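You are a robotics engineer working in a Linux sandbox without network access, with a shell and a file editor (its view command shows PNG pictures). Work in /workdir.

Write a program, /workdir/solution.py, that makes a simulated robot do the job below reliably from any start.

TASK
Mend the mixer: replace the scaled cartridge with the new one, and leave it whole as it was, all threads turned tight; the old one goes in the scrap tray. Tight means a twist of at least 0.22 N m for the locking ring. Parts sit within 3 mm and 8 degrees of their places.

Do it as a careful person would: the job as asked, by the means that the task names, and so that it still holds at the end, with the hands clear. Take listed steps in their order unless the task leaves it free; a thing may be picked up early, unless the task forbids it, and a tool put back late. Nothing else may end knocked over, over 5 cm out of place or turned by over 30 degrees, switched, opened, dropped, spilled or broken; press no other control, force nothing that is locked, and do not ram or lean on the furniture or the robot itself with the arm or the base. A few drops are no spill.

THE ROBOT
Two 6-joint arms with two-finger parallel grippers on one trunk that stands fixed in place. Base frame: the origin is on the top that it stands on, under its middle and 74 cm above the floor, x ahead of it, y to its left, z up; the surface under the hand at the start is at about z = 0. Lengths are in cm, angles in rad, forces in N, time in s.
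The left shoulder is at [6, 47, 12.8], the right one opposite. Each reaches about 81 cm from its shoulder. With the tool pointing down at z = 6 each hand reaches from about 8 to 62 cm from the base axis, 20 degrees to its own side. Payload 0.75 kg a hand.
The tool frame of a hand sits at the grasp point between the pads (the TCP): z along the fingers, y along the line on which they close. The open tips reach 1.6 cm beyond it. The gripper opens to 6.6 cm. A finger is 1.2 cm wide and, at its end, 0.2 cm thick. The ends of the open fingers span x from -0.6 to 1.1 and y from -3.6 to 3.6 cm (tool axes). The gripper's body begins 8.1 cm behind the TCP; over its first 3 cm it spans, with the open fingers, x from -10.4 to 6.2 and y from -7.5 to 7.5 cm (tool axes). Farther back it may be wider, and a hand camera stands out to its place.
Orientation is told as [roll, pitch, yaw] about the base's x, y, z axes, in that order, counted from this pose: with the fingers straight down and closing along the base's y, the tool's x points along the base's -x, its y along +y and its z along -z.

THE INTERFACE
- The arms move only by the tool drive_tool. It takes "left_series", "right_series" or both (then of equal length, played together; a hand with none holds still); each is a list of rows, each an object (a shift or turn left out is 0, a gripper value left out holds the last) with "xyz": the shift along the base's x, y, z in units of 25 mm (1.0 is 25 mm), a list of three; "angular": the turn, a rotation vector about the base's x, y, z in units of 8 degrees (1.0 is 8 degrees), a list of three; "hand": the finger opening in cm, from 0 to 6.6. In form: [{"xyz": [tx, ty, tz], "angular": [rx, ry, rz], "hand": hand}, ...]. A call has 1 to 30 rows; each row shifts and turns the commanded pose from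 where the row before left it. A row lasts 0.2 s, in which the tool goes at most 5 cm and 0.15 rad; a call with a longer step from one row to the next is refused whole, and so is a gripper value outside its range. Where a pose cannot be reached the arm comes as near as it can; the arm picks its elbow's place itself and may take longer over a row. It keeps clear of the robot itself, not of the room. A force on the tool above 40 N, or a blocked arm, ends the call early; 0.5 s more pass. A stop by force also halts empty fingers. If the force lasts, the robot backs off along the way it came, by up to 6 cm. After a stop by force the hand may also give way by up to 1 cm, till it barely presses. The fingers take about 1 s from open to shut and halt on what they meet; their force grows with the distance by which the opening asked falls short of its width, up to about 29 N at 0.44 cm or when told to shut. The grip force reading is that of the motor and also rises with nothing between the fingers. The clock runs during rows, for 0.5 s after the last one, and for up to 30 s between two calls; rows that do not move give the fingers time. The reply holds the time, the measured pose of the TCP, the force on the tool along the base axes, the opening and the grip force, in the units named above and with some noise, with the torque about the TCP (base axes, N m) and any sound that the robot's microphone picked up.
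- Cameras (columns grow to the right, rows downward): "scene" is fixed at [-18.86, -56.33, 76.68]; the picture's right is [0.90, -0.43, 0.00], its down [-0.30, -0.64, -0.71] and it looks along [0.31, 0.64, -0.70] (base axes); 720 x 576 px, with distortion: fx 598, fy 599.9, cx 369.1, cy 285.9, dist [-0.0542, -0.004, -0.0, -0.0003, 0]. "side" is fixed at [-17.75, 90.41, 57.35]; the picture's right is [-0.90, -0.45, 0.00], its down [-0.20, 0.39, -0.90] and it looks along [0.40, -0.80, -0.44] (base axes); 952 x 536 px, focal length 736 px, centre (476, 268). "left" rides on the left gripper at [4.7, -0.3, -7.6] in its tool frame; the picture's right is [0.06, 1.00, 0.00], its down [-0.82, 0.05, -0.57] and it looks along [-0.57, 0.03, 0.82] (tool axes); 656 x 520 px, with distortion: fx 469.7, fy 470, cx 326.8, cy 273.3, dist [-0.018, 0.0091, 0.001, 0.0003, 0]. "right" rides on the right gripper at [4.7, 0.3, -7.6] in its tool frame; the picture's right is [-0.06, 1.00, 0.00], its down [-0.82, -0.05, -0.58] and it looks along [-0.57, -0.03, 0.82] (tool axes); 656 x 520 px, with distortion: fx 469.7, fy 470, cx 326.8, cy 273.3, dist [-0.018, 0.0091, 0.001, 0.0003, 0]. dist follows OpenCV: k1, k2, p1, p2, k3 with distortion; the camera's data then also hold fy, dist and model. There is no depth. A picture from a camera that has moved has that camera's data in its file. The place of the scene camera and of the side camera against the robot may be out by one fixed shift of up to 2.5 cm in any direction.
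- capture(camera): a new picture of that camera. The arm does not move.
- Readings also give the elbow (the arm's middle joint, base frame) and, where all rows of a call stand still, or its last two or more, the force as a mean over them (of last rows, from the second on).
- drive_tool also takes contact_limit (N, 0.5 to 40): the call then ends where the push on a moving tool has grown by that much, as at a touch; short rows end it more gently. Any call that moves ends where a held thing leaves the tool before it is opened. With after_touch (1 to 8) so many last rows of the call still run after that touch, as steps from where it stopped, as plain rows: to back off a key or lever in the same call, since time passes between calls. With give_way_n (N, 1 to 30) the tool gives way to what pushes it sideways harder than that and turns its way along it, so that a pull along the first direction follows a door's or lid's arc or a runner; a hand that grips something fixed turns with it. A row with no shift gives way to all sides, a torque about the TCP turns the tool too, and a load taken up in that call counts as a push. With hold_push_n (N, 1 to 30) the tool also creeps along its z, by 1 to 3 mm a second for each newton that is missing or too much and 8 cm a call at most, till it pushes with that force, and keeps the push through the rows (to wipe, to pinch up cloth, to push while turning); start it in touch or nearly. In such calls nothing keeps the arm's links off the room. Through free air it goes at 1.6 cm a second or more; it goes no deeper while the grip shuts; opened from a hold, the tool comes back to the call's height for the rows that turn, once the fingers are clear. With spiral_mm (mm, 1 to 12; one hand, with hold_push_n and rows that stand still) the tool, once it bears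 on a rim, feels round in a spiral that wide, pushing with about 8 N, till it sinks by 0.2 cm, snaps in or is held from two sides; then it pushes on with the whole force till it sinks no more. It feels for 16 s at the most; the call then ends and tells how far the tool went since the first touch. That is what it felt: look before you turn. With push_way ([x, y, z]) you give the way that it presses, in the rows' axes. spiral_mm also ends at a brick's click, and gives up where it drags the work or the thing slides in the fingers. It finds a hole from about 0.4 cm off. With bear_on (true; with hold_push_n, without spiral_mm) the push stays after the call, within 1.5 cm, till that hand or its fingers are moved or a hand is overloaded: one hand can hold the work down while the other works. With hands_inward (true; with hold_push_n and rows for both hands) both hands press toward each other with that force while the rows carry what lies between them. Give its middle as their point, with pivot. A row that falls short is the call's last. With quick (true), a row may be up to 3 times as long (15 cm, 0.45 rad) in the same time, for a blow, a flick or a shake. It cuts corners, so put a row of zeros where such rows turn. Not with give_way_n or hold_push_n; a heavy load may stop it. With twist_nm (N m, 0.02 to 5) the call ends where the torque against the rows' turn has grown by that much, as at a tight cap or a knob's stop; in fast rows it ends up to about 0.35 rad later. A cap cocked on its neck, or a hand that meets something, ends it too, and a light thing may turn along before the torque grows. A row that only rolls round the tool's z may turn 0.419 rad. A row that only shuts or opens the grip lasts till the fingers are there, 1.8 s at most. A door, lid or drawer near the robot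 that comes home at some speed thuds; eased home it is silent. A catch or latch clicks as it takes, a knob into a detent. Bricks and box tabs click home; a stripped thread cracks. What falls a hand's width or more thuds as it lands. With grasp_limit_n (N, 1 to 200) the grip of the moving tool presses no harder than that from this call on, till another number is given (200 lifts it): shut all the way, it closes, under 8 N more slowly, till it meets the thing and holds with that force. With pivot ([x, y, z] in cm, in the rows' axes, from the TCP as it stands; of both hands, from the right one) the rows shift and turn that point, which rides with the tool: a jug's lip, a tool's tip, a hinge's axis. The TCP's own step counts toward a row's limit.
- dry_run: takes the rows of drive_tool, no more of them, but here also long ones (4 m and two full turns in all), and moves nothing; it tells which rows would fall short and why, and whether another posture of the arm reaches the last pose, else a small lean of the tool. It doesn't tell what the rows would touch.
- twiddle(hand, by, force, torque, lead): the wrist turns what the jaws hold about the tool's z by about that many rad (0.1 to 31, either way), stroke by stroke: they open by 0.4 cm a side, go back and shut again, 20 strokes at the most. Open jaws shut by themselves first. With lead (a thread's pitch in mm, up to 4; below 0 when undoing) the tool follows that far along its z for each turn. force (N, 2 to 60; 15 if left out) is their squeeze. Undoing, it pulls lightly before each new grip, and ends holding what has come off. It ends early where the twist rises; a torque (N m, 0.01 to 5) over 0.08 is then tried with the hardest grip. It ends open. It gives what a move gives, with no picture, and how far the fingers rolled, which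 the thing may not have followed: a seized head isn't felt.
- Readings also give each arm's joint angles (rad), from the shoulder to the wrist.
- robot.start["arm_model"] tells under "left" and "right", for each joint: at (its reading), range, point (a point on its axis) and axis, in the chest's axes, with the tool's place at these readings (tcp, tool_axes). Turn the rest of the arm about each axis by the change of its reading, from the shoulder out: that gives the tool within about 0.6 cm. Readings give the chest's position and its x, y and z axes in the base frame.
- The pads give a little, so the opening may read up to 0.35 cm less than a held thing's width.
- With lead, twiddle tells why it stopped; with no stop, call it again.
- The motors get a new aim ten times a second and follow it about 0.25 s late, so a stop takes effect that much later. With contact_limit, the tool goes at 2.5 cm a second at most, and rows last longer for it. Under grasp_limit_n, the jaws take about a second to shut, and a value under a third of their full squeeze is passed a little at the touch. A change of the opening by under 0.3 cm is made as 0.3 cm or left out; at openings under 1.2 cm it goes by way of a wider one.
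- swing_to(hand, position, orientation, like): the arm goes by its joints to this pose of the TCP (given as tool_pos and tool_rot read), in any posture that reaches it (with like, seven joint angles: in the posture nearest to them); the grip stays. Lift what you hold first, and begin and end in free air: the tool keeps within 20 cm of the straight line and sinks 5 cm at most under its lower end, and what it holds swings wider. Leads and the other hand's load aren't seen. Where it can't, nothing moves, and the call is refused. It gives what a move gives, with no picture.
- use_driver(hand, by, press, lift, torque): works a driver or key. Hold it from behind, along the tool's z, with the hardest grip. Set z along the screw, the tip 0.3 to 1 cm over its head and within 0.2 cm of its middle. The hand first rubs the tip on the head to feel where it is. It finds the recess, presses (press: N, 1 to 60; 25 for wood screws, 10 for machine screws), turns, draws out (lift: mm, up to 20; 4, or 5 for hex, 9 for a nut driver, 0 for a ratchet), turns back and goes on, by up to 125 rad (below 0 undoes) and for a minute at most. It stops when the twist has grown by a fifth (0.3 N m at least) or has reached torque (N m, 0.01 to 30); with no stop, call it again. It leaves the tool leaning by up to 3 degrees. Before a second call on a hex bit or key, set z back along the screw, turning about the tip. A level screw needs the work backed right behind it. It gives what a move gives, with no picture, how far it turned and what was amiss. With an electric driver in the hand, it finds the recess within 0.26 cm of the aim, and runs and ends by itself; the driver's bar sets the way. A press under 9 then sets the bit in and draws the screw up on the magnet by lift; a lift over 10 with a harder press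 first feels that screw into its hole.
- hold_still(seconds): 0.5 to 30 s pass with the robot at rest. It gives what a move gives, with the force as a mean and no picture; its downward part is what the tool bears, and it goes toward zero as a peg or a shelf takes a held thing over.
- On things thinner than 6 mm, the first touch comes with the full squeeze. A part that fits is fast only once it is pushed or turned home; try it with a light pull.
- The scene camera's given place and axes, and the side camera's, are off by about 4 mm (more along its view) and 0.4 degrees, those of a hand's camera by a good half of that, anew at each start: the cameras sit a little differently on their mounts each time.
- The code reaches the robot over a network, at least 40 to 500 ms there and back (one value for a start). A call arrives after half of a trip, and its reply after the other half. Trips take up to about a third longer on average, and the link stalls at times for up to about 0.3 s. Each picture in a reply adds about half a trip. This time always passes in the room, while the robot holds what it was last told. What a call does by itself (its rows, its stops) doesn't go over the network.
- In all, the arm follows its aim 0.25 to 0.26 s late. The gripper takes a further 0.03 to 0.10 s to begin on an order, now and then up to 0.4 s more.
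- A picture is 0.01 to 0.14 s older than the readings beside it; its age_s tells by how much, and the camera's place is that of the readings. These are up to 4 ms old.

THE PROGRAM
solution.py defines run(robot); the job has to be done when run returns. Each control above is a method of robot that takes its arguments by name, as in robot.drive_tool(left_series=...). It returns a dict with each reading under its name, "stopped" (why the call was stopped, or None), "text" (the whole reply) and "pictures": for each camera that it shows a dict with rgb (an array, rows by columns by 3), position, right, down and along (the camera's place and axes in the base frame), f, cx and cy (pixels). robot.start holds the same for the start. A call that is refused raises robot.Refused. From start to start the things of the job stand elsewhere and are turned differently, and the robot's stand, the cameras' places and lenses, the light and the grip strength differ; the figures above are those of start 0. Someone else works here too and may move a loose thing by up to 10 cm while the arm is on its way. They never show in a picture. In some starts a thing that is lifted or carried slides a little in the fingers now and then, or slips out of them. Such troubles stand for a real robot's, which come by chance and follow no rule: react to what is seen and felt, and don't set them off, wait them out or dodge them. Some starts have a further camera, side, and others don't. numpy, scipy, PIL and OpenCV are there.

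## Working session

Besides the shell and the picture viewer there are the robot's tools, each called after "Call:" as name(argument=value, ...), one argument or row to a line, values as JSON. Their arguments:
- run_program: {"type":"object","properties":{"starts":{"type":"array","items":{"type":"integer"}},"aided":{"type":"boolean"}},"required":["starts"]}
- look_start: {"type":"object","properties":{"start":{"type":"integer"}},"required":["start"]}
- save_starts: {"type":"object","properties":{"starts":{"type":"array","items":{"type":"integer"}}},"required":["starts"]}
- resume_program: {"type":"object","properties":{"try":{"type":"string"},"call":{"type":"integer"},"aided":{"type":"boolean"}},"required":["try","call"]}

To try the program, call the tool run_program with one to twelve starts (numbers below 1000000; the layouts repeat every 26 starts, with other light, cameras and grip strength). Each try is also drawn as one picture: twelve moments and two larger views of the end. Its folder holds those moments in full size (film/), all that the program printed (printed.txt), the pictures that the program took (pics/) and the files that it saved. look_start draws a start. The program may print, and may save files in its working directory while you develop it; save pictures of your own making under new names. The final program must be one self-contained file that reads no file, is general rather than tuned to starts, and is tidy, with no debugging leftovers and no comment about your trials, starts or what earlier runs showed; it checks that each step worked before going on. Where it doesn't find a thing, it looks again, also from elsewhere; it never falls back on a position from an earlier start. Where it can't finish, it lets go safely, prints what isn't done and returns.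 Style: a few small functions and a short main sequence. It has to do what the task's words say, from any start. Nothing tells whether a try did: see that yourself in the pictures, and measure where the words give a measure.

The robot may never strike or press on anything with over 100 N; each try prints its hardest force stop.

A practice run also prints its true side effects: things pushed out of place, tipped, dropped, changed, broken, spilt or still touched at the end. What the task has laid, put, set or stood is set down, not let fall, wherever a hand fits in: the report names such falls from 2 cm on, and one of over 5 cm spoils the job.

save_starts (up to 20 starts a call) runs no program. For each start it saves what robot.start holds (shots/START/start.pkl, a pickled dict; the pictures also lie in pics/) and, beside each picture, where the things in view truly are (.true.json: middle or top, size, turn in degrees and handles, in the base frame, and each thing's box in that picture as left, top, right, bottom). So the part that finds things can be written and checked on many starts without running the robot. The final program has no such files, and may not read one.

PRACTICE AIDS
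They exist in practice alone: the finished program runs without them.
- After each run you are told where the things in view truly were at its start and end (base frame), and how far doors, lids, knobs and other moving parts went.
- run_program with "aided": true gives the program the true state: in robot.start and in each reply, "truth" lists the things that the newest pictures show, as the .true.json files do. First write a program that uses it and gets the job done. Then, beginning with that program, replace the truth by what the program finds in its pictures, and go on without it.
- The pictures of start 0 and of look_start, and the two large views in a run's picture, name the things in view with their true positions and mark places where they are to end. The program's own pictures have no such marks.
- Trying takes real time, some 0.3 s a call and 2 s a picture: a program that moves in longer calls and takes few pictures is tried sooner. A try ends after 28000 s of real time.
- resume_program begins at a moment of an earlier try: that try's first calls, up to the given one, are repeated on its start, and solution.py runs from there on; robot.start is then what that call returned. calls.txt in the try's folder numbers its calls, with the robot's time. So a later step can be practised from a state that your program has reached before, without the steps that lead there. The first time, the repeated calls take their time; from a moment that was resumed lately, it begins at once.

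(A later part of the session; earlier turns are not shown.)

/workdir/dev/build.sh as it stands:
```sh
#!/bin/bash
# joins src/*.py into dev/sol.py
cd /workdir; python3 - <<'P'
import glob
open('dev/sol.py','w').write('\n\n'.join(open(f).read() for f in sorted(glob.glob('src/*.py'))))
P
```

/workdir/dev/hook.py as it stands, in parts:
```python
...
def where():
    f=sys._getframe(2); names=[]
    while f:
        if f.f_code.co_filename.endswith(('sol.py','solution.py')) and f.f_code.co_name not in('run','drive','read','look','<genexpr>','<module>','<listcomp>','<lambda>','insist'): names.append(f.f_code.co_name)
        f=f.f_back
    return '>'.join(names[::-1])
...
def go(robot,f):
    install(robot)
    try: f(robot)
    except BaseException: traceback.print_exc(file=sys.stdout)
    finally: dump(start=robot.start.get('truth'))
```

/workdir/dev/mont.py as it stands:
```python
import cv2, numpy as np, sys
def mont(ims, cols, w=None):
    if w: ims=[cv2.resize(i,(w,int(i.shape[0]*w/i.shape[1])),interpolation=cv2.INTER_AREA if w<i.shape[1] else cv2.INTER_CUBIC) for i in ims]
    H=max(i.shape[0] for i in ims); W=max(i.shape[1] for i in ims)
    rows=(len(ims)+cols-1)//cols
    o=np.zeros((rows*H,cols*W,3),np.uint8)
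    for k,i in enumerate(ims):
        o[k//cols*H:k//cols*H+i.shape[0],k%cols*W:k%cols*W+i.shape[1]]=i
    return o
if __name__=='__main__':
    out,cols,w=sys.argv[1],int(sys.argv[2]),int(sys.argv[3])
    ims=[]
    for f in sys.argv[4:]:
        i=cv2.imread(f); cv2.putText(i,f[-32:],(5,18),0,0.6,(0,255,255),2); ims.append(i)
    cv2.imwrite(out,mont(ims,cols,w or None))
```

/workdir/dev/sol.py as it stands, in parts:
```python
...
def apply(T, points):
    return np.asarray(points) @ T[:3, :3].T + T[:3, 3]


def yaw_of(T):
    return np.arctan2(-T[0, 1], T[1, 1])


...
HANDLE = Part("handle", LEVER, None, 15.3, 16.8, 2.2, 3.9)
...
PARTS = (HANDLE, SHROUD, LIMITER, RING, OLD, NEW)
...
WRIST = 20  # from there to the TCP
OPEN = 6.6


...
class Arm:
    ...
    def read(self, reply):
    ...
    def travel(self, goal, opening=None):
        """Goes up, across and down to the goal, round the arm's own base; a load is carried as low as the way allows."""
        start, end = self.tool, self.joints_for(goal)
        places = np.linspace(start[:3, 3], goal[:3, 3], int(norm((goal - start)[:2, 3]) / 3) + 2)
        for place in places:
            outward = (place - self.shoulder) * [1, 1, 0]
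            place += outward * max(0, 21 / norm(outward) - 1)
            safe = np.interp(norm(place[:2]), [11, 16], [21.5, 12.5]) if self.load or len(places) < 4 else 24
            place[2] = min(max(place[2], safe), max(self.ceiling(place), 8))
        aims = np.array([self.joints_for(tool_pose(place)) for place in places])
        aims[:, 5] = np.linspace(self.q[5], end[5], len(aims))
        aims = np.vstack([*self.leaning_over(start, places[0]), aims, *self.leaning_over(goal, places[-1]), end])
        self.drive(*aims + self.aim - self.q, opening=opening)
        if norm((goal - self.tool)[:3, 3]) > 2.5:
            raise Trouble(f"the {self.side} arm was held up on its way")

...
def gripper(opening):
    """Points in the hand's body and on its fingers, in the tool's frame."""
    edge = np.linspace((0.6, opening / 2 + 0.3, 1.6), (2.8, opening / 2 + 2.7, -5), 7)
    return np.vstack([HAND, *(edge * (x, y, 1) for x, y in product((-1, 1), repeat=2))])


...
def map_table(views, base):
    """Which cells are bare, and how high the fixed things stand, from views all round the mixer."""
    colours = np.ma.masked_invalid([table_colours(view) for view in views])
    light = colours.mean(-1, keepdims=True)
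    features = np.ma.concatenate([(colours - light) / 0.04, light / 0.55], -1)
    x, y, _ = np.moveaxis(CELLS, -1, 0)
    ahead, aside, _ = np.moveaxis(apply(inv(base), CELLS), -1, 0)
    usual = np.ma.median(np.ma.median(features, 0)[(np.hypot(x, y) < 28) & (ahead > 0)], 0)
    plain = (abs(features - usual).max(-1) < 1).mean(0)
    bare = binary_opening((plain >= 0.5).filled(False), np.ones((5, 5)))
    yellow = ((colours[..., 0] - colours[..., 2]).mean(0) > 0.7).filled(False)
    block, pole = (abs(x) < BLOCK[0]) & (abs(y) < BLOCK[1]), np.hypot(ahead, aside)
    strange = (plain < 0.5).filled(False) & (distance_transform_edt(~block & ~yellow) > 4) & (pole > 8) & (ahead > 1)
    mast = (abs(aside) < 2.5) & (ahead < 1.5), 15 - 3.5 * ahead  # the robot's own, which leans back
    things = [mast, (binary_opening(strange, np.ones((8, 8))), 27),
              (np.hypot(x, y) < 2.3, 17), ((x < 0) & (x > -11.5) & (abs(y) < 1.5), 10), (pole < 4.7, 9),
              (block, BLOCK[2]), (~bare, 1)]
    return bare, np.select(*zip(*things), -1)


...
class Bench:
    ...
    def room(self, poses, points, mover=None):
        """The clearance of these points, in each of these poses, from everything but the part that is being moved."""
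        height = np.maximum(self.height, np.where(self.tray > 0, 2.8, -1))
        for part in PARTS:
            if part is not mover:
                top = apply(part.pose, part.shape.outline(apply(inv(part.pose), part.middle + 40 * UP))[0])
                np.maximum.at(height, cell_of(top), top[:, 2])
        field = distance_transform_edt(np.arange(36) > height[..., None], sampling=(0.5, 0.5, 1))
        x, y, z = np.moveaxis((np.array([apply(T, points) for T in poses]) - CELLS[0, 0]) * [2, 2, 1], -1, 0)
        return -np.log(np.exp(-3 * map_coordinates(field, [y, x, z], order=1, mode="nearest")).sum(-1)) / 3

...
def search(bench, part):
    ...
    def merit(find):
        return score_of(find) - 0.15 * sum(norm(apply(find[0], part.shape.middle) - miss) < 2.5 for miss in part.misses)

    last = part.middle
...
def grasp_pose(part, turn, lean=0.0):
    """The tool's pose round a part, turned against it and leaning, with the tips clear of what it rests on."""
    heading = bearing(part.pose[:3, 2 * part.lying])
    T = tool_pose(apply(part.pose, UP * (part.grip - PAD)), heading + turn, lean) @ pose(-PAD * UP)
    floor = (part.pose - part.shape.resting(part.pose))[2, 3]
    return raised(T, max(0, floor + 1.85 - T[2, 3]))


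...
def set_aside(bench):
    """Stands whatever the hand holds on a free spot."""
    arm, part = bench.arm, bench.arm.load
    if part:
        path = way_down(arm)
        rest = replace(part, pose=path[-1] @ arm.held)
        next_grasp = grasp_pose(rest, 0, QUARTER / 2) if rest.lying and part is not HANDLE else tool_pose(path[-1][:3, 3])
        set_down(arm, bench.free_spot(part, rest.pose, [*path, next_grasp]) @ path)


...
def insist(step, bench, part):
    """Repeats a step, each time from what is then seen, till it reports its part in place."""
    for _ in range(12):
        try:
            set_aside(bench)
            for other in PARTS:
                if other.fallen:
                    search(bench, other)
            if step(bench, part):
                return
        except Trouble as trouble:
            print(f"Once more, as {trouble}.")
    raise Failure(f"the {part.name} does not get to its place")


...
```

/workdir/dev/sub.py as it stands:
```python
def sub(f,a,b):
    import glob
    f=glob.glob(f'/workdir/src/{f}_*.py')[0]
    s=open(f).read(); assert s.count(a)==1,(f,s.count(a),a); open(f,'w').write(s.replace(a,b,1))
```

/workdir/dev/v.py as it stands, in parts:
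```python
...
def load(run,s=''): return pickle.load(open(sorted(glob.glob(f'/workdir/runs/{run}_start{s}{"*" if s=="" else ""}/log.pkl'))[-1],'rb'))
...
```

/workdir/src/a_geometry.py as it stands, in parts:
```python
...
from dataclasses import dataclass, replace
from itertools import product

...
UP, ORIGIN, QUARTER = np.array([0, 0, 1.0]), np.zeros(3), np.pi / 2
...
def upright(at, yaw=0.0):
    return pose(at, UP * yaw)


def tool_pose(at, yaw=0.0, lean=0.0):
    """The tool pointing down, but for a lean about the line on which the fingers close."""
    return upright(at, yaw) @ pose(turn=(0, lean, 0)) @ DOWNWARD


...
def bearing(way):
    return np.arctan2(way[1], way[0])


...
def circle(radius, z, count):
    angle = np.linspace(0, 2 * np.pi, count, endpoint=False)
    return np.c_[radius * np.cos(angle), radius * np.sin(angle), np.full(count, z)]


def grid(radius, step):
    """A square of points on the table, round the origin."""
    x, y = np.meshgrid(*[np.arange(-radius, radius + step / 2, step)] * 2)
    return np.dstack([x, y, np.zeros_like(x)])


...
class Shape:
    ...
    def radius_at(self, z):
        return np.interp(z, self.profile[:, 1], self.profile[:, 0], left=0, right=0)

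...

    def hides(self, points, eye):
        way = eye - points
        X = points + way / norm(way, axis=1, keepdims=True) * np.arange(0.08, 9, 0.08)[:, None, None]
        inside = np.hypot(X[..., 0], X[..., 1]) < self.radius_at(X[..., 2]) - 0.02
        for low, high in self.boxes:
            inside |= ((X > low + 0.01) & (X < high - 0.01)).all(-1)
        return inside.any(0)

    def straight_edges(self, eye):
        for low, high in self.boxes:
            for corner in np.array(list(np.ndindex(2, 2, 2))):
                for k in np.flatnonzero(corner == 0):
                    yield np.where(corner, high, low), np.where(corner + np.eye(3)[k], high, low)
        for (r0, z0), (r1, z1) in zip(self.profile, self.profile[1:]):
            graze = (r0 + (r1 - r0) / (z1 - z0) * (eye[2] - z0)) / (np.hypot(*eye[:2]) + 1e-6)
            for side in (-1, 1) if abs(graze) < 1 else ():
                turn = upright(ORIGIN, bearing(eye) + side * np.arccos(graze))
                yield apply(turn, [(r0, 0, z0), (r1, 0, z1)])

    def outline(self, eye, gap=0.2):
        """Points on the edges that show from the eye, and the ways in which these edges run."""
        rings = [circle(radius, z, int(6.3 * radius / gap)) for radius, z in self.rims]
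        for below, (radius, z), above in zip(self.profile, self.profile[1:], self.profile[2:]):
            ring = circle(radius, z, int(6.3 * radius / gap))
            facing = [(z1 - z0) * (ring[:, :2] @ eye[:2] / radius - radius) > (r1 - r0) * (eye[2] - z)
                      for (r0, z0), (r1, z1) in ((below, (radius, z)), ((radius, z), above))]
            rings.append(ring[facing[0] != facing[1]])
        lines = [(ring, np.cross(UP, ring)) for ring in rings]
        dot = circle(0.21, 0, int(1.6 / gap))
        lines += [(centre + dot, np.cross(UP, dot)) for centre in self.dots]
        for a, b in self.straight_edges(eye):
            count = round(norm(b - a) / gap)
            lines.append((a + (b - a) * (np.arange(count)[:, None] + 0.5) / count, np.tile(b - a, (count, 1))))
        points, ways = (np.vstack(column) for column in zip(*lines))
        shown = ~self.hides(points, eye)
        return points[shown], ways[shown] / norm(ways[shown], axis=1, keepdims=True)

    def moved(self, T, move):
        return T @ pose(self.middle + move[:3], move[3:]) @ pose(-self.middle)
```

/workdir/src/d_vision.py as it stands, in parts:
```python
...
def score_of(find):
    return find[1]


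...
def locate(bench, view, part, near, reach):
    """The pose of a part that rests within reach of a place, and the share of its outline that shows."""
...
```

```bash
cd /workdir; ls runs | tail -8; cat dev/s.sh dev/o.sh dev/v.py dev/sub.py; grep -l "robot's body" runs/028*/out.txt; grep -h -m3 -B3 "robot's body" runs/028*/out.txt | cut -c1-330 | head -20
```

```text
027_start2
027_start3
027_start5
027_start7
028_start0
028_start1
028_start13
028_start2
#!/bin/bash
# s.sh RUN [START]: one line per step + troubles
for d in /workdir/runs/$1_start${2:-*}; do echo "== $(basename $d)"; python3 - $d/out.txt <<'P'
import sys,re
n='';last=None;out=[]
for l in open(sys.argv[1]):
    m=re.match(r'#(\d+) (\S+) (\d+) (\w+)(>(\w+))?',l)
    if m:
        n=m.group(1)
        if 'stopped' in l and 'twist' not in l and 'torque' not in l: out.append(f"#{n} {m.group(4)}>{m.group(6)} "+re.search(r"'stopped': '(.{0,110})",l).group(1)[17:])
        if 'crack' in l: out.append(f'#{n} CRACK')
    elif re.match(r'Once|Stopped|The mixer|On with|END|Traceback|\w+Error|sol\.|DROP|NOTE',l): out.append(f'#{n} '+l.strip()[:170])
prev=None;c=0
for o in out:
    k=o.split(' ',1)[1]
    if k==prev: print(' '+o.split(' ')[0],end='')
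    else: print(('\n' if prev else '')+'  '+o,end='')
    prev=k
print()
P
done
#!/bin/bash
# o.sh RUN START [from to]: compact log
f=/workdir/runs/$1_start$2/out.txt
sed -E -e 's/  +/ /g; s/\[ /[/g; s/ \]/]/g; s/ tilt=None//g; s/>(move|grip)//; s/([a-z_]+>)+([a-z_]+>[a-z_]+ )/\2/; s/np.float64//g; s/tilt=/t/g; s/yaw=/y/g; s/ p=/ /; s/score=/s/' $f | grep -vE '^ *(File|~|\^|try:|Traceback|self\.|raise)' | awk -v a=${3:-0} -v b=${4:-99999} '/^#/{n=substr($1,2)+0} n>=a&&n<=b' | cut -c1-${W:-330}
import sys,pickle,glob; sys.path.insert(0,'/workdir/dev')
import sol; from sol import *
from mont import mont
from vis import zoom,draw
np.set_printoptions(precision=2,suppress=True,linewidth=200)
def load(run,s=''): return pickle.load(open(sorted(glob.glob(f'/workdir/runs/{run}_start{s}{"*" if s=="" else ""}/log.pkl'))[-1],'rb'))
def bright(v): return np.clip((v.rgb/255.)**.7*280,0,255).astype(np.uint8)
def pic(v,tag=''):
    im=bright(v)[...,::-1].copy(); cv2.putText(im,tag,(5,22),0,0.7,(0,255,255),2); return im
def over(v,X,c=None,half=None,size=384,r=1.1,tag=''):
    u=v.project(X) if len(X) else None
    if half is None: half=max(np.ptp(np.clip(u,0,660),axis=0).max()*.58,20)
    c=(np.clip(u,0,660).min(0)+np.clip(u,0,660).max(0))/2 if c is None else v.project(c)
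    im,M=zoom(bright(v),c,half,size/2/half)
    if len(X): draw(im,u,M=M,r=r)
    im=cv2.resize(im,(size,size)); cv2.putText(im,tag,(5,18),0,0.55,(0,255,255),2); return im
def save(ims,cols,w=None): cv2.imwrite('/workdir/out/a.png',mont(ims,cols,w))
if __name__=='__main__':
    V=load(sys.argv[1],sys.argv[2])['views']; cols,w=int(sys.argv[3]),int(sys.argv[4]); sel=sys.argv[5:]
    save([pic(v,f'{i} {v.tag[-40:]}') for i,v in enumerate(V) if not sel or str(i) in sel or any(not s.isdigit() and s in v.tag for s in sel)],cols,w or None)
def sub(f,a,b):
    import glob
    f=glob.glob(f'/workdir/src/{f}_*.py')[0]
    s=open(f).read(); assert s.count(a)==1,(f,s.count(a),a); open(f,'w').write(s.replace(a,b,1))
runs/028_start0/out.txt
runs/028_start13/out.txt
runs/028_start2/out.txt
#354 l 1154 search>look_closely>look_at>look_from>travel p=[-12.07  -2.89  20.79] tilt=[-0.7  0.3] yaw=-94 F=[-0.6 -2.7  2.8] Tz=0.09 w=6.58  
#355 VIEW 116 search>look_closely>look_at>look_from 
   locate handle v116 [-13.6   -5.75   2.29] yaw=-91.0 tilt=[-0. -0.] up=-1.0 score=0.55
#356 l 1163 search>look_closely>look_at>look_from>travel p=[-11.68  -4.06  20.37] tilt=[-0.1  0.5] yaw=-150 F=[ 0.6  9.2 -4.3] Tz=0.17 w=6.58 {'odd': ["left hand out of reach, approached as far as the arm can: row 10 (row 10: the arm would meet the robot's body; short by 0.2 cm and 0.105 rad)"]} 
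--
#480 l 1824 search>look_closely>look_at>look_from>travel p=[-12.9   -3.01  21.41] tilt=[ 1.  -1.7] yaw=-94 F=[-0.5 -4.7  3. ] Tz=0.09 w=6.58  
#481 VIEW 175 search>look_closely>look_at>look_from 
   locate handle v175 [-11.04  -2.58   0.91] yaw=95.6 tilt=[-4.5 35. ] up=0.8 score=0.57
#482 l 1833 search>look_closely>look_at>look_from>travel p=[-12.02  -4.26  20.89] tilt=[-1. -0.] yaw=-151 F=[ 0.5  9.7 -4.6] Tz=0.12 w=6.58 {'odd': ["left hand out of reach, approached as far as the arm can: row 11 (row 11: the arm would meet the robot's body; short by 0.1 cm and 0.087 rad)"]} 
--
#465 l 1270 search>look_closely>look_at>look_from>travel p=[-11.49 -10.2   14.29] tilt=[-2.5  2.2] yaw=-140 F=[-0.8 -8.6  1.9] Tz=0.1 w=6.6  
#466 VIEW 122 search>look_closely>look_at>look_from 
   locate handle v122 [-16.31 -12.48  -0.06] yaw=-4.9 tilt=[ 0.2 -0.1] up=1.0 score=0.50
#467 l 1276 search>look_closely>look_at>look_from>travel p=[-11.42 -10.69  15.43] tilt=[-0.1  0.4] yaw=-148 F=[ 0.3  7.9 -2.8] Tz=0.07 w=6.6 {'odd': ["left hand out of reach, approached as far as the arm can: row 3 (row 3: the arm would meet the robot's body; short by 1.0 cm and 0.087 rad)"]} 
--
#483 l 1360 refit>search>look_closely>look_at>look_from>travel p=[-13.16  -4.75  16.15] tilt=[-0.6 -0.8] yaw=-97 F=[ 0.4 -1.6  2.9] Tz=0.03 w=6.6  
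#484 VIEW 136 refit>search>look_closely>look_at>look_from 
   locate handle v136 [-13.87 -12.12   2.31] yaw=-179.5 tilt=[-0.  0.] up=-1.0 score=0.62
#485 l 1368 refit>search>look_closely>look_at>look_from>travel p=[-12.87  -8.14  23.23] tilt=[0.1 1.5] yaw=-140 F=[ 0.6 10.5 -4.8] Tz=0.1 w=6.6 {'odd': ["left hand out of reach, approached as far as the arm can: row 10 (row 10: the arm would meet the robot's body; short by 0.4 cm and 0.087 rad)"]} 
--
```

```bash
cd /workdir; cat dev/t5.py; grep -h "robot's body\|its own" runs/02[3-8]*/out.txt | sed -E 's/^#[0-9]+ ([lr]) [0-9]+ ([^ ]+) p=(\[[^]]*\]).*yaw=([-0-9]+) F.*/\1 \2 \3 \4/' | sort | uniq -c | sort -rn | head -30
```

```text
from v import *
import time
K=pickle.load(open('/workdir/out/odd.pkl','rb')); ims=[]
for s,hub in((15,(1.5,5.2,0)),(7,(-3.3,10,0)),(5,(.6,17.9,0)),(13,(-3.9,23,0)),(2,(-13.7,20.7,0)),(1,(-3,11.5,0))):
    views,c,B,poses=K[s]; B.height[norm(CELLS,axis=2)<2.3]=17
    for p,T in zip(PARTS,poses): p.pose=T
    best=(None,0)
    for v in views[:4]:
        t=time.time(); T,sh=locate(B,v,HANDLE,np.array(hub),3); t1=time.time()-t
        t=time.time(); T2,sh2=locate(B,v,HANDLE,np.array([4,4,0]),25) if v is views[1] else (T,sh); t2=time.time()-t
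        print(s,v.i,round(t1,1),apply(T,LEVER.middle).round(1).tolist(),round(np.degrees(np.arccos(T[2,2]))),round(sh,2),'| wide',round(t2,1),apply(T2,LEVER.middle).round(1).tolist(),round(sh2,2))
        if s in(15,7,5): ims.append(over(v,apply(T,LEVER.outline(apply(inv(T),v.eye))[0]),c=c,half=150,size=300,tag=f'{s}/{v.i}',r=.7))
        best=max(best,(T,sh),key=score_of)
    HANDLE.pose=best[0]; B.arm=B.left; B.arm.load=None
    try: g=best_grasp(B,HANDLE); T=grasp_pose(HANDLE,*g); print('  grasp',np.degrees(g),T[:3,3],T[:3,2],rest_of(HANDLE,inv(T)@HANDLE.pose),B.room([T],HAND,HANDLE))
    except Trouble as e: print('  ',e)
save(ims,4)
      1 l withdraw>park>travel [-13.02  -8.6   23.52] -142
      1 l set_aside>set_down>travel [-1.62 23.37  3.38] -25
      1 l set_aside>set_down>travel [ 2.7  35.75  3.06] 29
      1 l search>look_round>look_from>travel [-12.68  -6.59  23.6 ] -175
      1 l search>look_closely>look_at>look_from>travel [-12.02  -4.26  20.89] -151
      1 l search>look_closely>look_at>look_from>travel [-11.68  -4.06  20.37] -150
      1 l search>look_closely>look_at>look_from>travel [-11.62 -10.49  14.89] -148
      1 l search>look_closely>look_at>look_from>travel [-11.42 -10.69  15.43] -148
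      1 l search>look_closely>look_at>look_from>travel [ -9.97 -10.84  14.92] -155
      1 l refit>take>move [-1.63 23.37  3.35] -25
      1 l refit>take>move [ 2.7  35.75  3.01] 29
      1 l refit>search>look_round>look_from>travel [-13.7   -6.62  23.91] -176
      1 l refit>search>look_round>look_from>travel [-11.16 -16.19  20.49] 152
      1 l refit>search>look_closely>look_at>look_from>travel [-16.4   -8.08  24.15] -128
      1 l refit>search>look_closely>look_at>look_from>travel [-13.59  -6.66  24.02] -175
      1 l refit>search>look_closely>look_at>look_from>travel [-13.59  -6.64  24.01] -175
      1 l refit>search>look_closely>look_at>look_from>travel [-13.59  -6.61  23.99] -175
      1 l refit>search>look_closely>look_at>look_from>travel [-13.58  -6.69  24.05] -175
      1 l refit>search>look_closely>look_at>look_from>travel [-13.58  -6.68  24.03] -175
      1 l refit>search>look_closely>look_at>look_from>travel [-13.57  -6.72  24.05] -175
      1 l refit>search>look_closely>look_at>look_from>travel [-13.57  -6.71  24.06] -175
      1 l refit>search>look_closely>look_at>look_from>travel [-13.56  -6.73  24.06] -175
      1 l refit>search>look_closely>look_at>look_from>travel [-13.56  -6.72  24.04] -175
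      1 l refit>search>look_closely>look_at>look_from>travel [-13.22  -8.37  23.35] -140
      1 l refit>search>look_closely>look_at>look_from>travel [-13.21  -8.56  23.35] -140
      1 l refit>search>look_closely>look_at>look_from>travel [-13.18  -8.59  23.35] -140
      1 l refit>search>look_closely>look_at>look_from>travel [-13.15  -8.35  23.47] -140
      1 l refit>search>look_closely>look_at>look_from>travel [-13.03  -8.57  23.5 ] -142
      1 l refit>search>look_closely>look_at>look_from>travel [-13.03  -8.55  23.49] -142
      1 l refit>search>look_closely>look_at>look_from>travel [-13.02  -8.59  23.52] -142
```

```bash
cd /workdir/dev; cat > t6.py <<'E'
from v import *
import re
for run,s in (('028',0),('028',2),('028',13)):
    L=load(run,s); B=L['bench']; bad=set()
    for l in open(f'/workdir/runs/{run}_start{s}/out.txt'):
        if "robot's body" in l: bad.add(int(l.split()[0][1:]))
    last=None
    for c in L['calls']:
        if c['n'] in bad:
            T=inv(B.left.base)@c['tool']
            if last is not None and norm(T[:3,3]-last)<0.5: continue
            last=T[:3,3]
            P=apply(T,gripper(OPEN))
            # mast line: ahead=(15-z)/3.5-2
            d=np.hypot(P[:,0]-((15-P[:,2])/3.5-1.5),P[:,1]); i=d.argmin()
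            print(s,c['n'],T[:3,3],round(np.degrees(yaw_of(T))),'nearest',P[i],gripper(OPEN)[i],d[i].round(1))
E
python3 t6.py; cat > t7.py <<'E'
from v import *
import cProfile,pstats
K=pickle.load(open('/workdir/out/odd.pkl','rb'))
views,c,B,poses=K[7]
for p,T in zip(PARTS,poses): p.pose=T
cProfile.run('print(locate(B,views[1],HANDLE,np.array([4,4,0]),25)); print(locate(B,views[0],HANDLE,np.array([-3.3,10,0]),3))','/tmp/p')
pstats.Stats('/tmp/p').sort_stats('cumtime').print_stats(18)
E
python3 t7.py | cut -c1-150
```

```text
0 356 [ 4.23  3.09 20.37] -149 nearest [-5.7  -0.64 31.35] [-10.4  -2.  -11. ] 0.8
0 482 [ 3.88  2.88 20.89] -150 nearest [-5.93 -0.57 32.06] [-10.4  -2.  -11. ] 0.7
2 485 [ 2.23  3.81 23.23] -140 nearest [-5.44 -0.27 34.11] [ -8.3  -2.  -11. ] 1.5
2 654 [ 1.88  3.4  23.35] -141 nearest [-5.6  -0.33 34.48] [ -8.3  -2.  -11. ] 1.5
13 467 [ 5.63  1.28 15.43] -148 nearest [-4.27 -2.53 26.41] [-10.4  -2.  -11. ] 2.6
(array([[-0.33, -0.94,  0.03, -3.4 ],
       [ 0.9 , -0.31,  0.31,  9.61],
       [-0.28,  0.13,  0.95,  0.58],
       [ 0.  ,  0.  ,  0.  ,  1.  ]]), np.float64(0.8985734543451097))
(array([[-0.33, -0.94,  0.02, -3.34],
       [ 0.9 , -0.31,  0.3 ,  9.63],
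       [-0.28,  0.11,  0.95,  0.6 ],
       [ 0.  ,  0.  ,  0.  ,  1.  ]]), np.float64(0.8509421314938358))
Sun Dec 27 07:02:46 2026    /tmp/p

         17738944 function calls (17738894 primitive calls) in 48.630 seconds

   Ordered by: cumulative time
   List reduced from 327 to 18 due to restriction <18>

   ncalls  tottime  percall  cumtime  percall filename:lineno(function)
        1    0.000    0.000   48.630   48.630 {built-in method builtins.exec}
        1    0.000    0.000   48.630   48.630 <string>:1(<module>)
        2    0.003    0.001   48.629   24.314 /workdir/dev/sol.py:579(locate)
     5604    3.415    0.001   45.841    0.008 /workdir/dev/sol.py:509(match)
        2    0.142    0.071   44.947   22.474 /workdir/dev/sol.py:553(on_table)
     5604    2.479    0.000   29.950    0.005 /workdir/dev/sol.py:130(outline)
     5604    8.606    0.002   17.813    0.003 /workdir/dev/sol.py:111(hides)
   106660   10.953    0.000   10.953    0.000 {method 'reduce' of 'numpy.ufunc' objects}
    22418    0.025    0.000    8.398    0.000 {method 'all' of 'numpy.ndarray' objects}
    22432    4.417    0.000    5.370    0.000 /workdir/dev/sol.py:466(project)
   225854    1.553    0.000    3.708    0.000 /workdir/dev/sol.py:119(straight_edges)
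       12    0.029    0.002    3.514    0.293 /workdir/dev/sol.py:525(refine)
    22698    0.023    0.000    2.362    0.000 {method 'sum' of 'numpy.ndarray' objects}
     5606    0.266    0.000    2.214    0.000 /workdir/dev/sol.py:487(shows)
    44436    0.291    0.000    1.725    0.000 /workdir/dev/sol.py:79(circle)
```

```bash
cd /workdir; cp -r src src_v4; cd dev; cat > /tmp/e.py <<'E'
from sub import sub
import re
s=open('/workdir/src/a_geometry.py').read()
a=s.index('    def hides(self'); b=s.index('    def moved(self')
new='''    def hides(self, points, eye):
        way = eye - points
        X = points + way / norm(way, axis=1, keepdims=True) * np.geomspace(0.08, 9, 36)[:, None, None]
        inside = np.hypot(X[..., 0], X[..., 1]) < self.radius_at(X[..., 2]) - 0.02
        for low, high in self.boxes:
            inside |= ((X > low + 0.01) & (X < high - 0.01)).all(-1)
        return inside.any(0)

    @cache
    def sharp_edges(self, gap):
        """Points, so far apart, on the rims, the dots and the edges of the boxes, each with the way in which its edge runs."""
        edges = [along_circle(radius, z, gap) for radius, z in self.rims]
        edges += [along_circle(0.21, 0, 0.8 * gap) + [centre, ORIGIN] for centre in self.dots]
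        for (low, high), corner, step in product(self.boxes, product((0, 1), repeat=3), np.eye(3)):
            edges.append(along_line(np.where(corner, high, low), np.where(corner + step, high, low), gap))
        return np.vstack(edges)

    def contours(self, eye, gap):
        """The like on the edges where the body curves out of sight."""
        for (r0, z0), (r1, z1) in zip(self.profile, self.profile[1:]):
            graze = (r0 + (r1 - r0) / (z1 - z0) * (eye[2] - z0)) / (np.hypot(*eye[:2]) + 1e-6)
            for side in (-1, 1) if abs(graze) < 1 else ():
                turn = upright(ORIGIN, bearing(eye) + side * np.arccos(graze))
                yield along_line(*apply(turn, [(r0, 0, z0), (r1, 0, z1)]), gap)
        for below, (radius, z), above in zip(self.profile, self.profile[1:], self.profile[2:]):
            ring = along_circle(radius, z, gap)
            facing = [(z1 - z0) * (ring[:, 0, :2] @ eye[:2] / radius - radius) > (r1 - r0) * (eye[2] - z)
                      for (r0, z0), (r1, z1) in ((below, (radius, z)), ((radius, z), above))]
            yield ring[facing[0] != facing[1]]

    def outline(self, eye, gap=0.2):
        """Points on the edges that show from the eye, and the ways in which these edges run."""
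        points, ways = np.vstack([self.sharp_edges(gap), *self.contours(eye, gap)]).swapaxes(0, 1)
        shown = ~self.hides(points, eye)
        return points[shown], ways[shown] / norm(ways[shown], axis=1, keepdims=True)

'''
s=s[:a]+new+s[b:]
s=s.replace('''def grid(radius, step):''','''def along_circle(radius, z, gap):
    points = circle(radius, z, int(6.3 * radius / gap))
    return np.stack([points, points[:, [1, 0, 2]] * [-1, 1, 0]], 1)


def along_line(start, end, gap):
    count = round(norm(end - start) / gap)
    points = start + (end - start) * (np.arange(count)[:, None] + 0.5) / count
    return np.stack([points, np.tile(end - start, (count, 1))], 1)


def grid(radius, step):''')
s=s.replace('from itertools import product','from functools import cache\nfrom itertools import product')
open('/workdir/src/a_geometry.py','w').write(s)
# signed room
sub('e','''        field = distance_transform_edt(np.arange(36) > height[..., None], sampling=(0.5, 0.5, 1))
''','''        free = np.arange(36) > height[..., None]
        field = distance_transform_edt(free, (0.5, 0.5, 1)) - distance_transform_edt(~free, (0.5, 0.5, 1))
''')
sub('e','''mast = (abs(aside) < 2.5) & (ahead < 1.5), 15 - 3.5 * ahead''','''mast = (abs(aside) < 3.5) & (ahead < 2), 19 - 3.5 * ahead''')
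sub('c','''            outward = (place - self.shoulder) * [1, 1, 0]
            place += outward * max(0, 21 / norm(outward) - 1)
''','''            for centre, span in ((self.shoulder, 21), (apply(self.base, MAST), 15)):
                outward = (place - centre) * [1, 1, 0]
                place += outward * max(0, span / norm(outward) - 1)
''')
sub('c','''round the arm's own base; a load''','''round the arm's base and the mast; a load''')
sub('c','''OPEN = 6.6
''','''MAST = (-4, 0, 0)  # where the robot's own mast stands, at the height of the hands
OPEN = 6.6
''')
sub('f','''        return score_of(find) - 0.15 * sum(norm(apply(find[0], part.shape.middle) - miss) < 2.5 for miss in part.misses)
''','''        misses = sum(norm(apply(find[0], part.shape.middle) - miss) < 2.5 for miss in part.misses)
        return score_of(find) - 0.15 * misses * (score_of(find) < 0.87)
''')
sub('f','''        next_grasp = grasp_pose(rest, 0, QUARTER / 2) if rest.lying and part is not HANDLE else tool_pose(path[-1][:3, 3])
''','''        next_grasp = tool_pose(path[-1][:3, 3]) if rest.standing or len(path) > 1 else grasp_pose(rest, 0, QUARTER / 2)
''')
sub('g','for _ in range(12):','for _ in range(20):')
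E
PYTHONPATH=$PYTHONPATH python3 -c "
import sys; sys.path.insert(0,'/workdir/dev'); exec(open('/tmp/e.py').read())"; ./build.sh; python3 t7.py | cut -c1-150 | head -24
```

```text
(array([[-0.33, -0.94,  0.03, -3.39],
       [ 0.9 , -0.31,  0.32,  9.58],
       [-0.29,  0.13,  0.95,  0.55],
       [ 0.  ,  0.  ,  0.  ,  1.  ]]), np.float64(0.8975381955417112))
(array([[-0.33, -0.94,  0.02, -3.34],
       [ 0.9 , -0.31,  0.3 ,  9.63],
       [-0.28,  0.11,  0.95,  0.6 ],
       [ 0.  ,  0.  ,  0.  ,  1.  ]]), np.float64(0.8509421314938354))
Sun Dec 27 07:03:44 2026    /tmp/p

         5064930 function calls (5064880 primitive calls) in 24.753 seconds

   Ordered by: cumulative time
   List reduced from 324 to 18 due to restriction <18>

   ncalls  tottime  percall  cumtime  percall filename:lineno(function)
        1    0.000    0.000   24.753   24.753 {built-in method builtins.exec}
        1    0.000    0.000   24.753   24.753 <string>:1(<module>)
        2    0.002    0.001   24.752   12.376 /workdir/dev/sol.py:592(locate)
     5604    2.923    0.001   22.218    0.004 /workdir/dev/sol.py:522(match)
        2    0.110    0.055   21.889   10.945 /workdir/dev/sol.py:566(on_table)
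     5604    0.149    0.000    8.155    0.001 /workdir/dev/sol.py:153(outline)
     5604    2.939    0.001    6.243    0.001 /workdir/dev/sol.py:123(hides)
   117868    5.104    0.000    5.104    0.000 {method 'reduce' of 'numpy.ufunc' objects}
```

```bash
cd /workdir/dev; python3 -c "
from sub import sub
sub('e','(~bare, 1)]','(~bare, 0)]')"; ./build.sh; python3 t5.py | cut -c1-170; cd ..; cat > solution.py <<'E'
import sys; sys.path.insert(0,'/workdir/dev')
import hook, sol
def run(robot): hook.go(robot, sol.run)
E
```

```text
15 57 4.6 [1.2, 5.7, 5.1] 42 0.82 | wide 0.0 [1.2, 5.7, 5.1] 0.82
15 127 4.1 [1.2, 5.7, 5.0] 44 0.84 | wide 11.1 [1.2, 5.7, 5.0] 0.84
15 80 4.6 [1.2, 5.7, 4.8] 42 0.78 | wide 0.0 [1.2, 5.7, 4.8] 0.78
15 59 4.5 [1.2, 5.8, 4.7] 42 0.81 | wide 0.0 [1.2, 5.8, 4.7] 0.81
  grasp [-30. -25.] [1.   6.15 5.87] [ 0.14 -0.4  -0.91] (0, np.float64(0.30657531813413813)) [2.31]
7 64 3.4 [-3.3, 10.0, 1.7] 17 0.85 | wide 0.0 [-3.3, 10.0, 1.7] 0.85
7 37 4.1 [-3.4, 10.0, 1.7] 19 0.89 | wide 18.8 [-3.4, 9.9, 1.6] 0.9
7 39 4.2 [-3.4, 9.8, 1.7] 20 0.8 | wide 0.0 [-3.4, 9.8, 1.7] 0.8
7 84 3.6 [-0.6, 9.6, 1.8] 47 0.62 | wide 0.0 [-0.6, 9.6, 1.8] 0.62
  grasp [-30.  25.] [-3.3  10.36  2.62] [-0.07 -0.42 -0.91] (0, np.float64(0.11411309402325992)) [2.61]
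5 69 2.3 [2.9, 14.4, 1.1] 0 0.55 | wide 0.0 [2.9, 14.4, 1.1] 0.55
5 68 1.9 [3.0, 14.4, 1.2] 0 0.57 | wide 25.1 [0.2, 1.3, 1.2] 0
5 128 2.1 [2.8, 14.7, 1.2] 0 0.59 | wide 0.0 [2.8, 14.7, 1.2] 0.59
5 51 2.3 [2.7, 14.3, 1.1] 0 0.59 | wide 0.0 [2.7, 14.3, 1.1] 0.59
  grasp [-15.   0.] [ 2.79 14.72  2.21] [ 0.  0. -1.] (0, np.float64(-0.00012638956932919766)) [1.48]
13 38 2.7 [-1.2, 25.7, 1.1] 0 0.49 | wide 0.0 [-1.2, 25.7, 1.1] 0.49
13 33 2.5 [-6.3, 24.6, 1.2] 0 0.61 | wide 14.8 [-6.3, 24.6, 1.1] 0.59
   the left hand does not get at the handle
2 61 2.5 [-13.6, 20.7, 1.0] 0 0.9 | wide 0.0 [-13.6, 20.7, 1.0] 0.9
2 64 2.3 [-13.5, 20.8, 1.0] 0 0.93 | wide 7.2 [-13.5, 20.8, 1.0] 0.93
2 63 2.6 [-13.5, 20.7, 1.0] 0 0.9 | wide 0.0 [-13.5, 20.7, 1.0] 0.9
2 98 2.7 [-13.5, 20.6, 1.2] 0 0.87 | wide 0.0 [-13.5, 20.6, 1.2] 0.87
  grasp [-45.  25.] [-13.38  20.47   1.97] [-0.18  0.38 -0.91] (0, np.float64(0.43817115659253736)) [2.04]
1 72 4.0 [-3.0, 11.5, 1.1] 180 0.95 | wide 0.0 [-3.0, 11.5, 1.1] 0.95
1 84 3.8 [-3.0, 11.8, 1.0] 180 0.77 | wide 14.2 [-3.0, 11.7, 1.1] 0.7
1 67 3.8 [-2.9, 11.4, 1.1] 180 0.95 | wide 0.0 [-2.9, 11.4, 1.1] 0.95
1 76 3.6 [-3.0, 11.4, 1.1] 180 0.89 | wide 0.0 [-3.0, 11.4, 1.1] 0.89
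  grasp [-150.    0.] [-2.97 11.52  1.84] [ 0.  0. -1.] (2, np.float64(-0.002494063562368698)) [2.49]
```

Call:
run_program(
  starts=[4,6,8,9,16,18],
  aided=true,
)

```text
start 4: the program ran to its end; ended at 935 s after 627 calls; force stops 0; side effects: none; picture: runs/029_start4/film.png
truly, at the start (base frame, cm): new cartridge middle [21.3, -1.1, 3.3], turned -79.0 degrees; mixer shroud middle [16.0, 12.0, 13.0], turned -90.0 degrees; mixer handle middle [13.0, 12.0, 16.5], turned -90.0 degrees; scrap top [20.0, -23.0, 0.4], turned -94.0 degrees; mixer leaflet middle [48.2, 40.4, 13.3], turned -94.0 degrees; notebook middle [47.0, -36.0, 0.7], turned -82.0 degrees; scrap tray middle [20.0, -23.0, 1.4], turned -94.0 degrees
truly, at the end (base frame, cm): new cartridge middle [15.8, 12.0, 13.5], turned -89.0 degrees; mixer shroud middle [16.0, 12.0, 13.0], turned -90.0 degrees; mixer handle middle [13.0, 12.0, 16.5], turned -90.0 degrees; scaled cartridge middle [20.1, -22.5, 3.7], turned -28.0 degrees; scrap top [20.0, -23.0, 0.4], turned -94.0 degrees; scrap tray middle [20.0, -23.0, 1.4], turned -94.0 degrees; mixer leaflet middle [48.2, 40.4, 13.3], turned -94.0 degrees; notebook middle [47.0, -36.0, 0.7], turned -82.0 degrees

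start 6: the program ran to its end; ended at 991 s after 640 calls; force stops 0; side effects: none; picture: runs/029_start6/film.png
truly, at the start (base frame, cm): new cartridge middle [3.0, -19.9, 3.3], turned 148.0 degrees; mixer shroud middle [16.0, 12.0, 13.0], turned -90.0 degrees; mixer handle middle [13.0, 12.0, 16.5], turned -90.0 degrees; scrap top [20.2, -6.6, 0.4], turned -85.0 degrees; mixer leaflet middle [41.3, 49.0, 13.3], turned -83.0 degrees; notebook middle [47.0, -36.0, 0.7], turned -82.0 degrees; scrap tray middle [20.2, -6.6, 1.4], turned -85.0 degrees
truly, at the end (base frame, cm): new cartridge middle [15.8, 12.0, 13.5], turned -90.0 degrees; mixer shroud middle [16.0, 12.0, 13.0], turned -90.0 degrees; mixer handle middle [13.0, 12.0, 16.5], turned -90.0 degrees; scaled cartridge middle [20.5, -6.3, 3.7], turned -165.0 degrees; scrap top [20.2, -6.6, 0.4], turned -85.0 degrees; scrap tray middle [20.2, -6.6, 1.4], turned -85.0 degrees; mixer leaflet middle [41.3, 49.0, 13.3], turned -83.0 degrees; notebook middle [47.0, -36.0, 0.7], turned -82.0 degrees; marker pen middle [49.0, -21.0, 0.9], turned -15.0 degrees

start 8: the program ran to its end; ended at 984 s after 632 calls; force stops 0; side effects: none; picture: runs/029_start8/film.png
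truly, at the start (base frame, cm): new cartridge middle [13.8, -8.0, 3.3], turned -165.0 degrees; mixer shroud middle [16.0, 12.0, 13.0], turned -90.0 degrees; mixer handle middle [13.0, 12.0, 16.5], turned -90.0 degrees; scrap top [20.0, -23.0, 0.4], turned -94.0 degrees; mixer leaflet middle [43.4, 40.3, 13.3], turned -79.0 degrees; notebook middle [47.0, -36.0, 0.7], turned -82.0 degrees; scrap tray middle [20.0, -23.0, 1.4], turned -94.0 degrees
truly, at the end (base frame, cm): new cartridge middle [15.8, 12.0, 13.5], turned -89.0 degrees; mixer shroud middle [16.0, 12.0, 13.0], turned -89.0 degrees; mixer handle middle [13.0, 12.0, 16.5], turned -89.0 degrees; scaled cartridge middle [20.0, -23.0, 3.7], turned -29.0 degrees; scrap top [20.0, -23.0, 0.4], turned -94.0 degrees; scrap tray middle [20.0, -23.0, 1.4], turned -94.0 degrees; mixer leaflet middle [43.4, 40.3, 13.3], turned -79.0 degrees; notebook middle [47.0, -36.0, 0.7], turned -82.0 degrees

start 9: the program ran to its end; ended at 922 s after 604 calls; force stops 0; side effects: none; picture: runs/029_start9/film.png
truly, at the start (base frame, cm): new cartridge middle [17.2, -18.0, 3.3], turned 53.0 degrees; mixer shroud middle [16.0, 12.0, 13.0], turned -90.0 degrees; mixer handle middle [13.0, 12.0, 16.5], turned -90.0 degrees; scrap top [21.0, -3.9, 0.4], turned 179.0 degrees; mixer leaflet middle [46.7, 42.1, 13.3], turned -92.0 degrees; notebook middle [47.0, -36.0, 0.7], turned -82.0 degrees
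truly, at the end (base frame, cm): new cartridge middle [15.8, 12.0, 13.5], turned -88.0 degrees; mixer shroud middle [16.0, 12.0, 13.0], turned -90.0 degrees; mixer handle middle [13.0, 12.0, 16.5], turned -90.0 degrees; scaled cartridge middle [21.0, -3.5, 3.7], turned -162.0 degrees; scrap top [21.0, -3.9, 0.4], turned 179.0 degrees; mixer leaflet middle [46.7, 42.1, 13.3], turned -92.0 degrees; scrap tray middle [21.0, -3.9, 1.4], turned 179.0 degrees; notebook middle [47.0, -36.0, 0.7], turned -82.0 degrees

start 16: the program ran to its end; ended at 959 s after 597 calls; force stops 0; side effects: none; picture: runs/029_start16/film.png
truly, at the start (base frame, cm): new cartridge middle [22.4, 1.9, 3.3], turned 105.0 degrees; mixer shroud middle [16.0, 12.0, 13.0], turned -90.0 degrees; mixer handle middle [13.0, 12.0, 16.5], turned -90.0 degrees; scrap top [14.2, -12.1, 0.4], turned -65.0 degrees; mixer leaflet middle [37.0, 32.3, 13.3], turned -95.0 degrees; notebook middle [47.0, -36.0, 0.7], turned -82.0 degrees
truly, at the end (base frame, cm): new cartridge middle [15.8, 12.0, 13.5], turned -93.0 degrees; mixer shroud middle [16.0, 12.0, 13.0], turned -90.0 degrees; mixer handle middle [13.0, 12.0, 16.5], turned -90.0 degrees; scaled cartridge middle [14.3, -12.2, 3.7], turned -11.0 degrees; scrap top [14.2, -12.1, 0.4], turned -65.0 degrees; mixer leaflet middle [37.0, 32.3, 13.3], turned -95.0 degrees; scrap tray middle [14.2, -12.1, 1.4], turned -65.0 degrees; notebook middle [47.0, -36.0, 0.7], turned -82.0 degrees; marker pen middle [49.0, -21.0, 0.9], turned -15.0 degrees

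start 18: the program ran to its end; ended at 954 s after 500 calls; force stops 0; side effects: none; picture: runs/029_start18/film.png
truly, at the start (base frame, cm): new cartridge middle [5.2, 7.9, 3.3], turned -2.0 degrees; mixer shroud middle [16.0, 12.0, 13.0], turned -90.0 degrees; mixer handle middle [13.0, 12.0, 16.5], turned -90.0 degrees; scrap top [20.0, -23.0, 0.4], turned -94.0 degrees; mixer leaflet middle [43.9, 39.5, 13.3], turned -83.0 degrees; notebook middle [47.0, -36.0, 0.7], turned -82.0 degrees; scrap tray middle [20.0, -23.0, 1.4], turned -94.0 degrees
truly, at the end (base frame, cm): new cartridge middle [5.2, 7.9, 3.3], turned -2.0 degrees; heat limiter middle [23.5, -0.2, 0.5], turned -135.0 degrees; locking ring middle [14.1, 25.6, 1.4], turned -1.0 degrees; mixer shroud middle [29.5, 12.1, 2.2], turned -90.0 degrees; mixer handle middle [24.7, 27.0, 1.2], turned 179.0 degrees; scaled cartridge middle [20.2, -23.2, 3.7], turned -30.0 degrees; scrap top [20.0, -23.0, 0.4], turned -94.0 degrees; scrap tray middle [20.0, -23.0, 1.4], turned -94.0 degrees; mixer leaflet middle [43.9, 39.5, 13.3], turned -83.0 degrees; notebook middle [47.0, -36.0, 0.7], turned -82.0 degrees; marker pen middle [49.0, -21.0, 0.9], turned -15.0 degrees
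```

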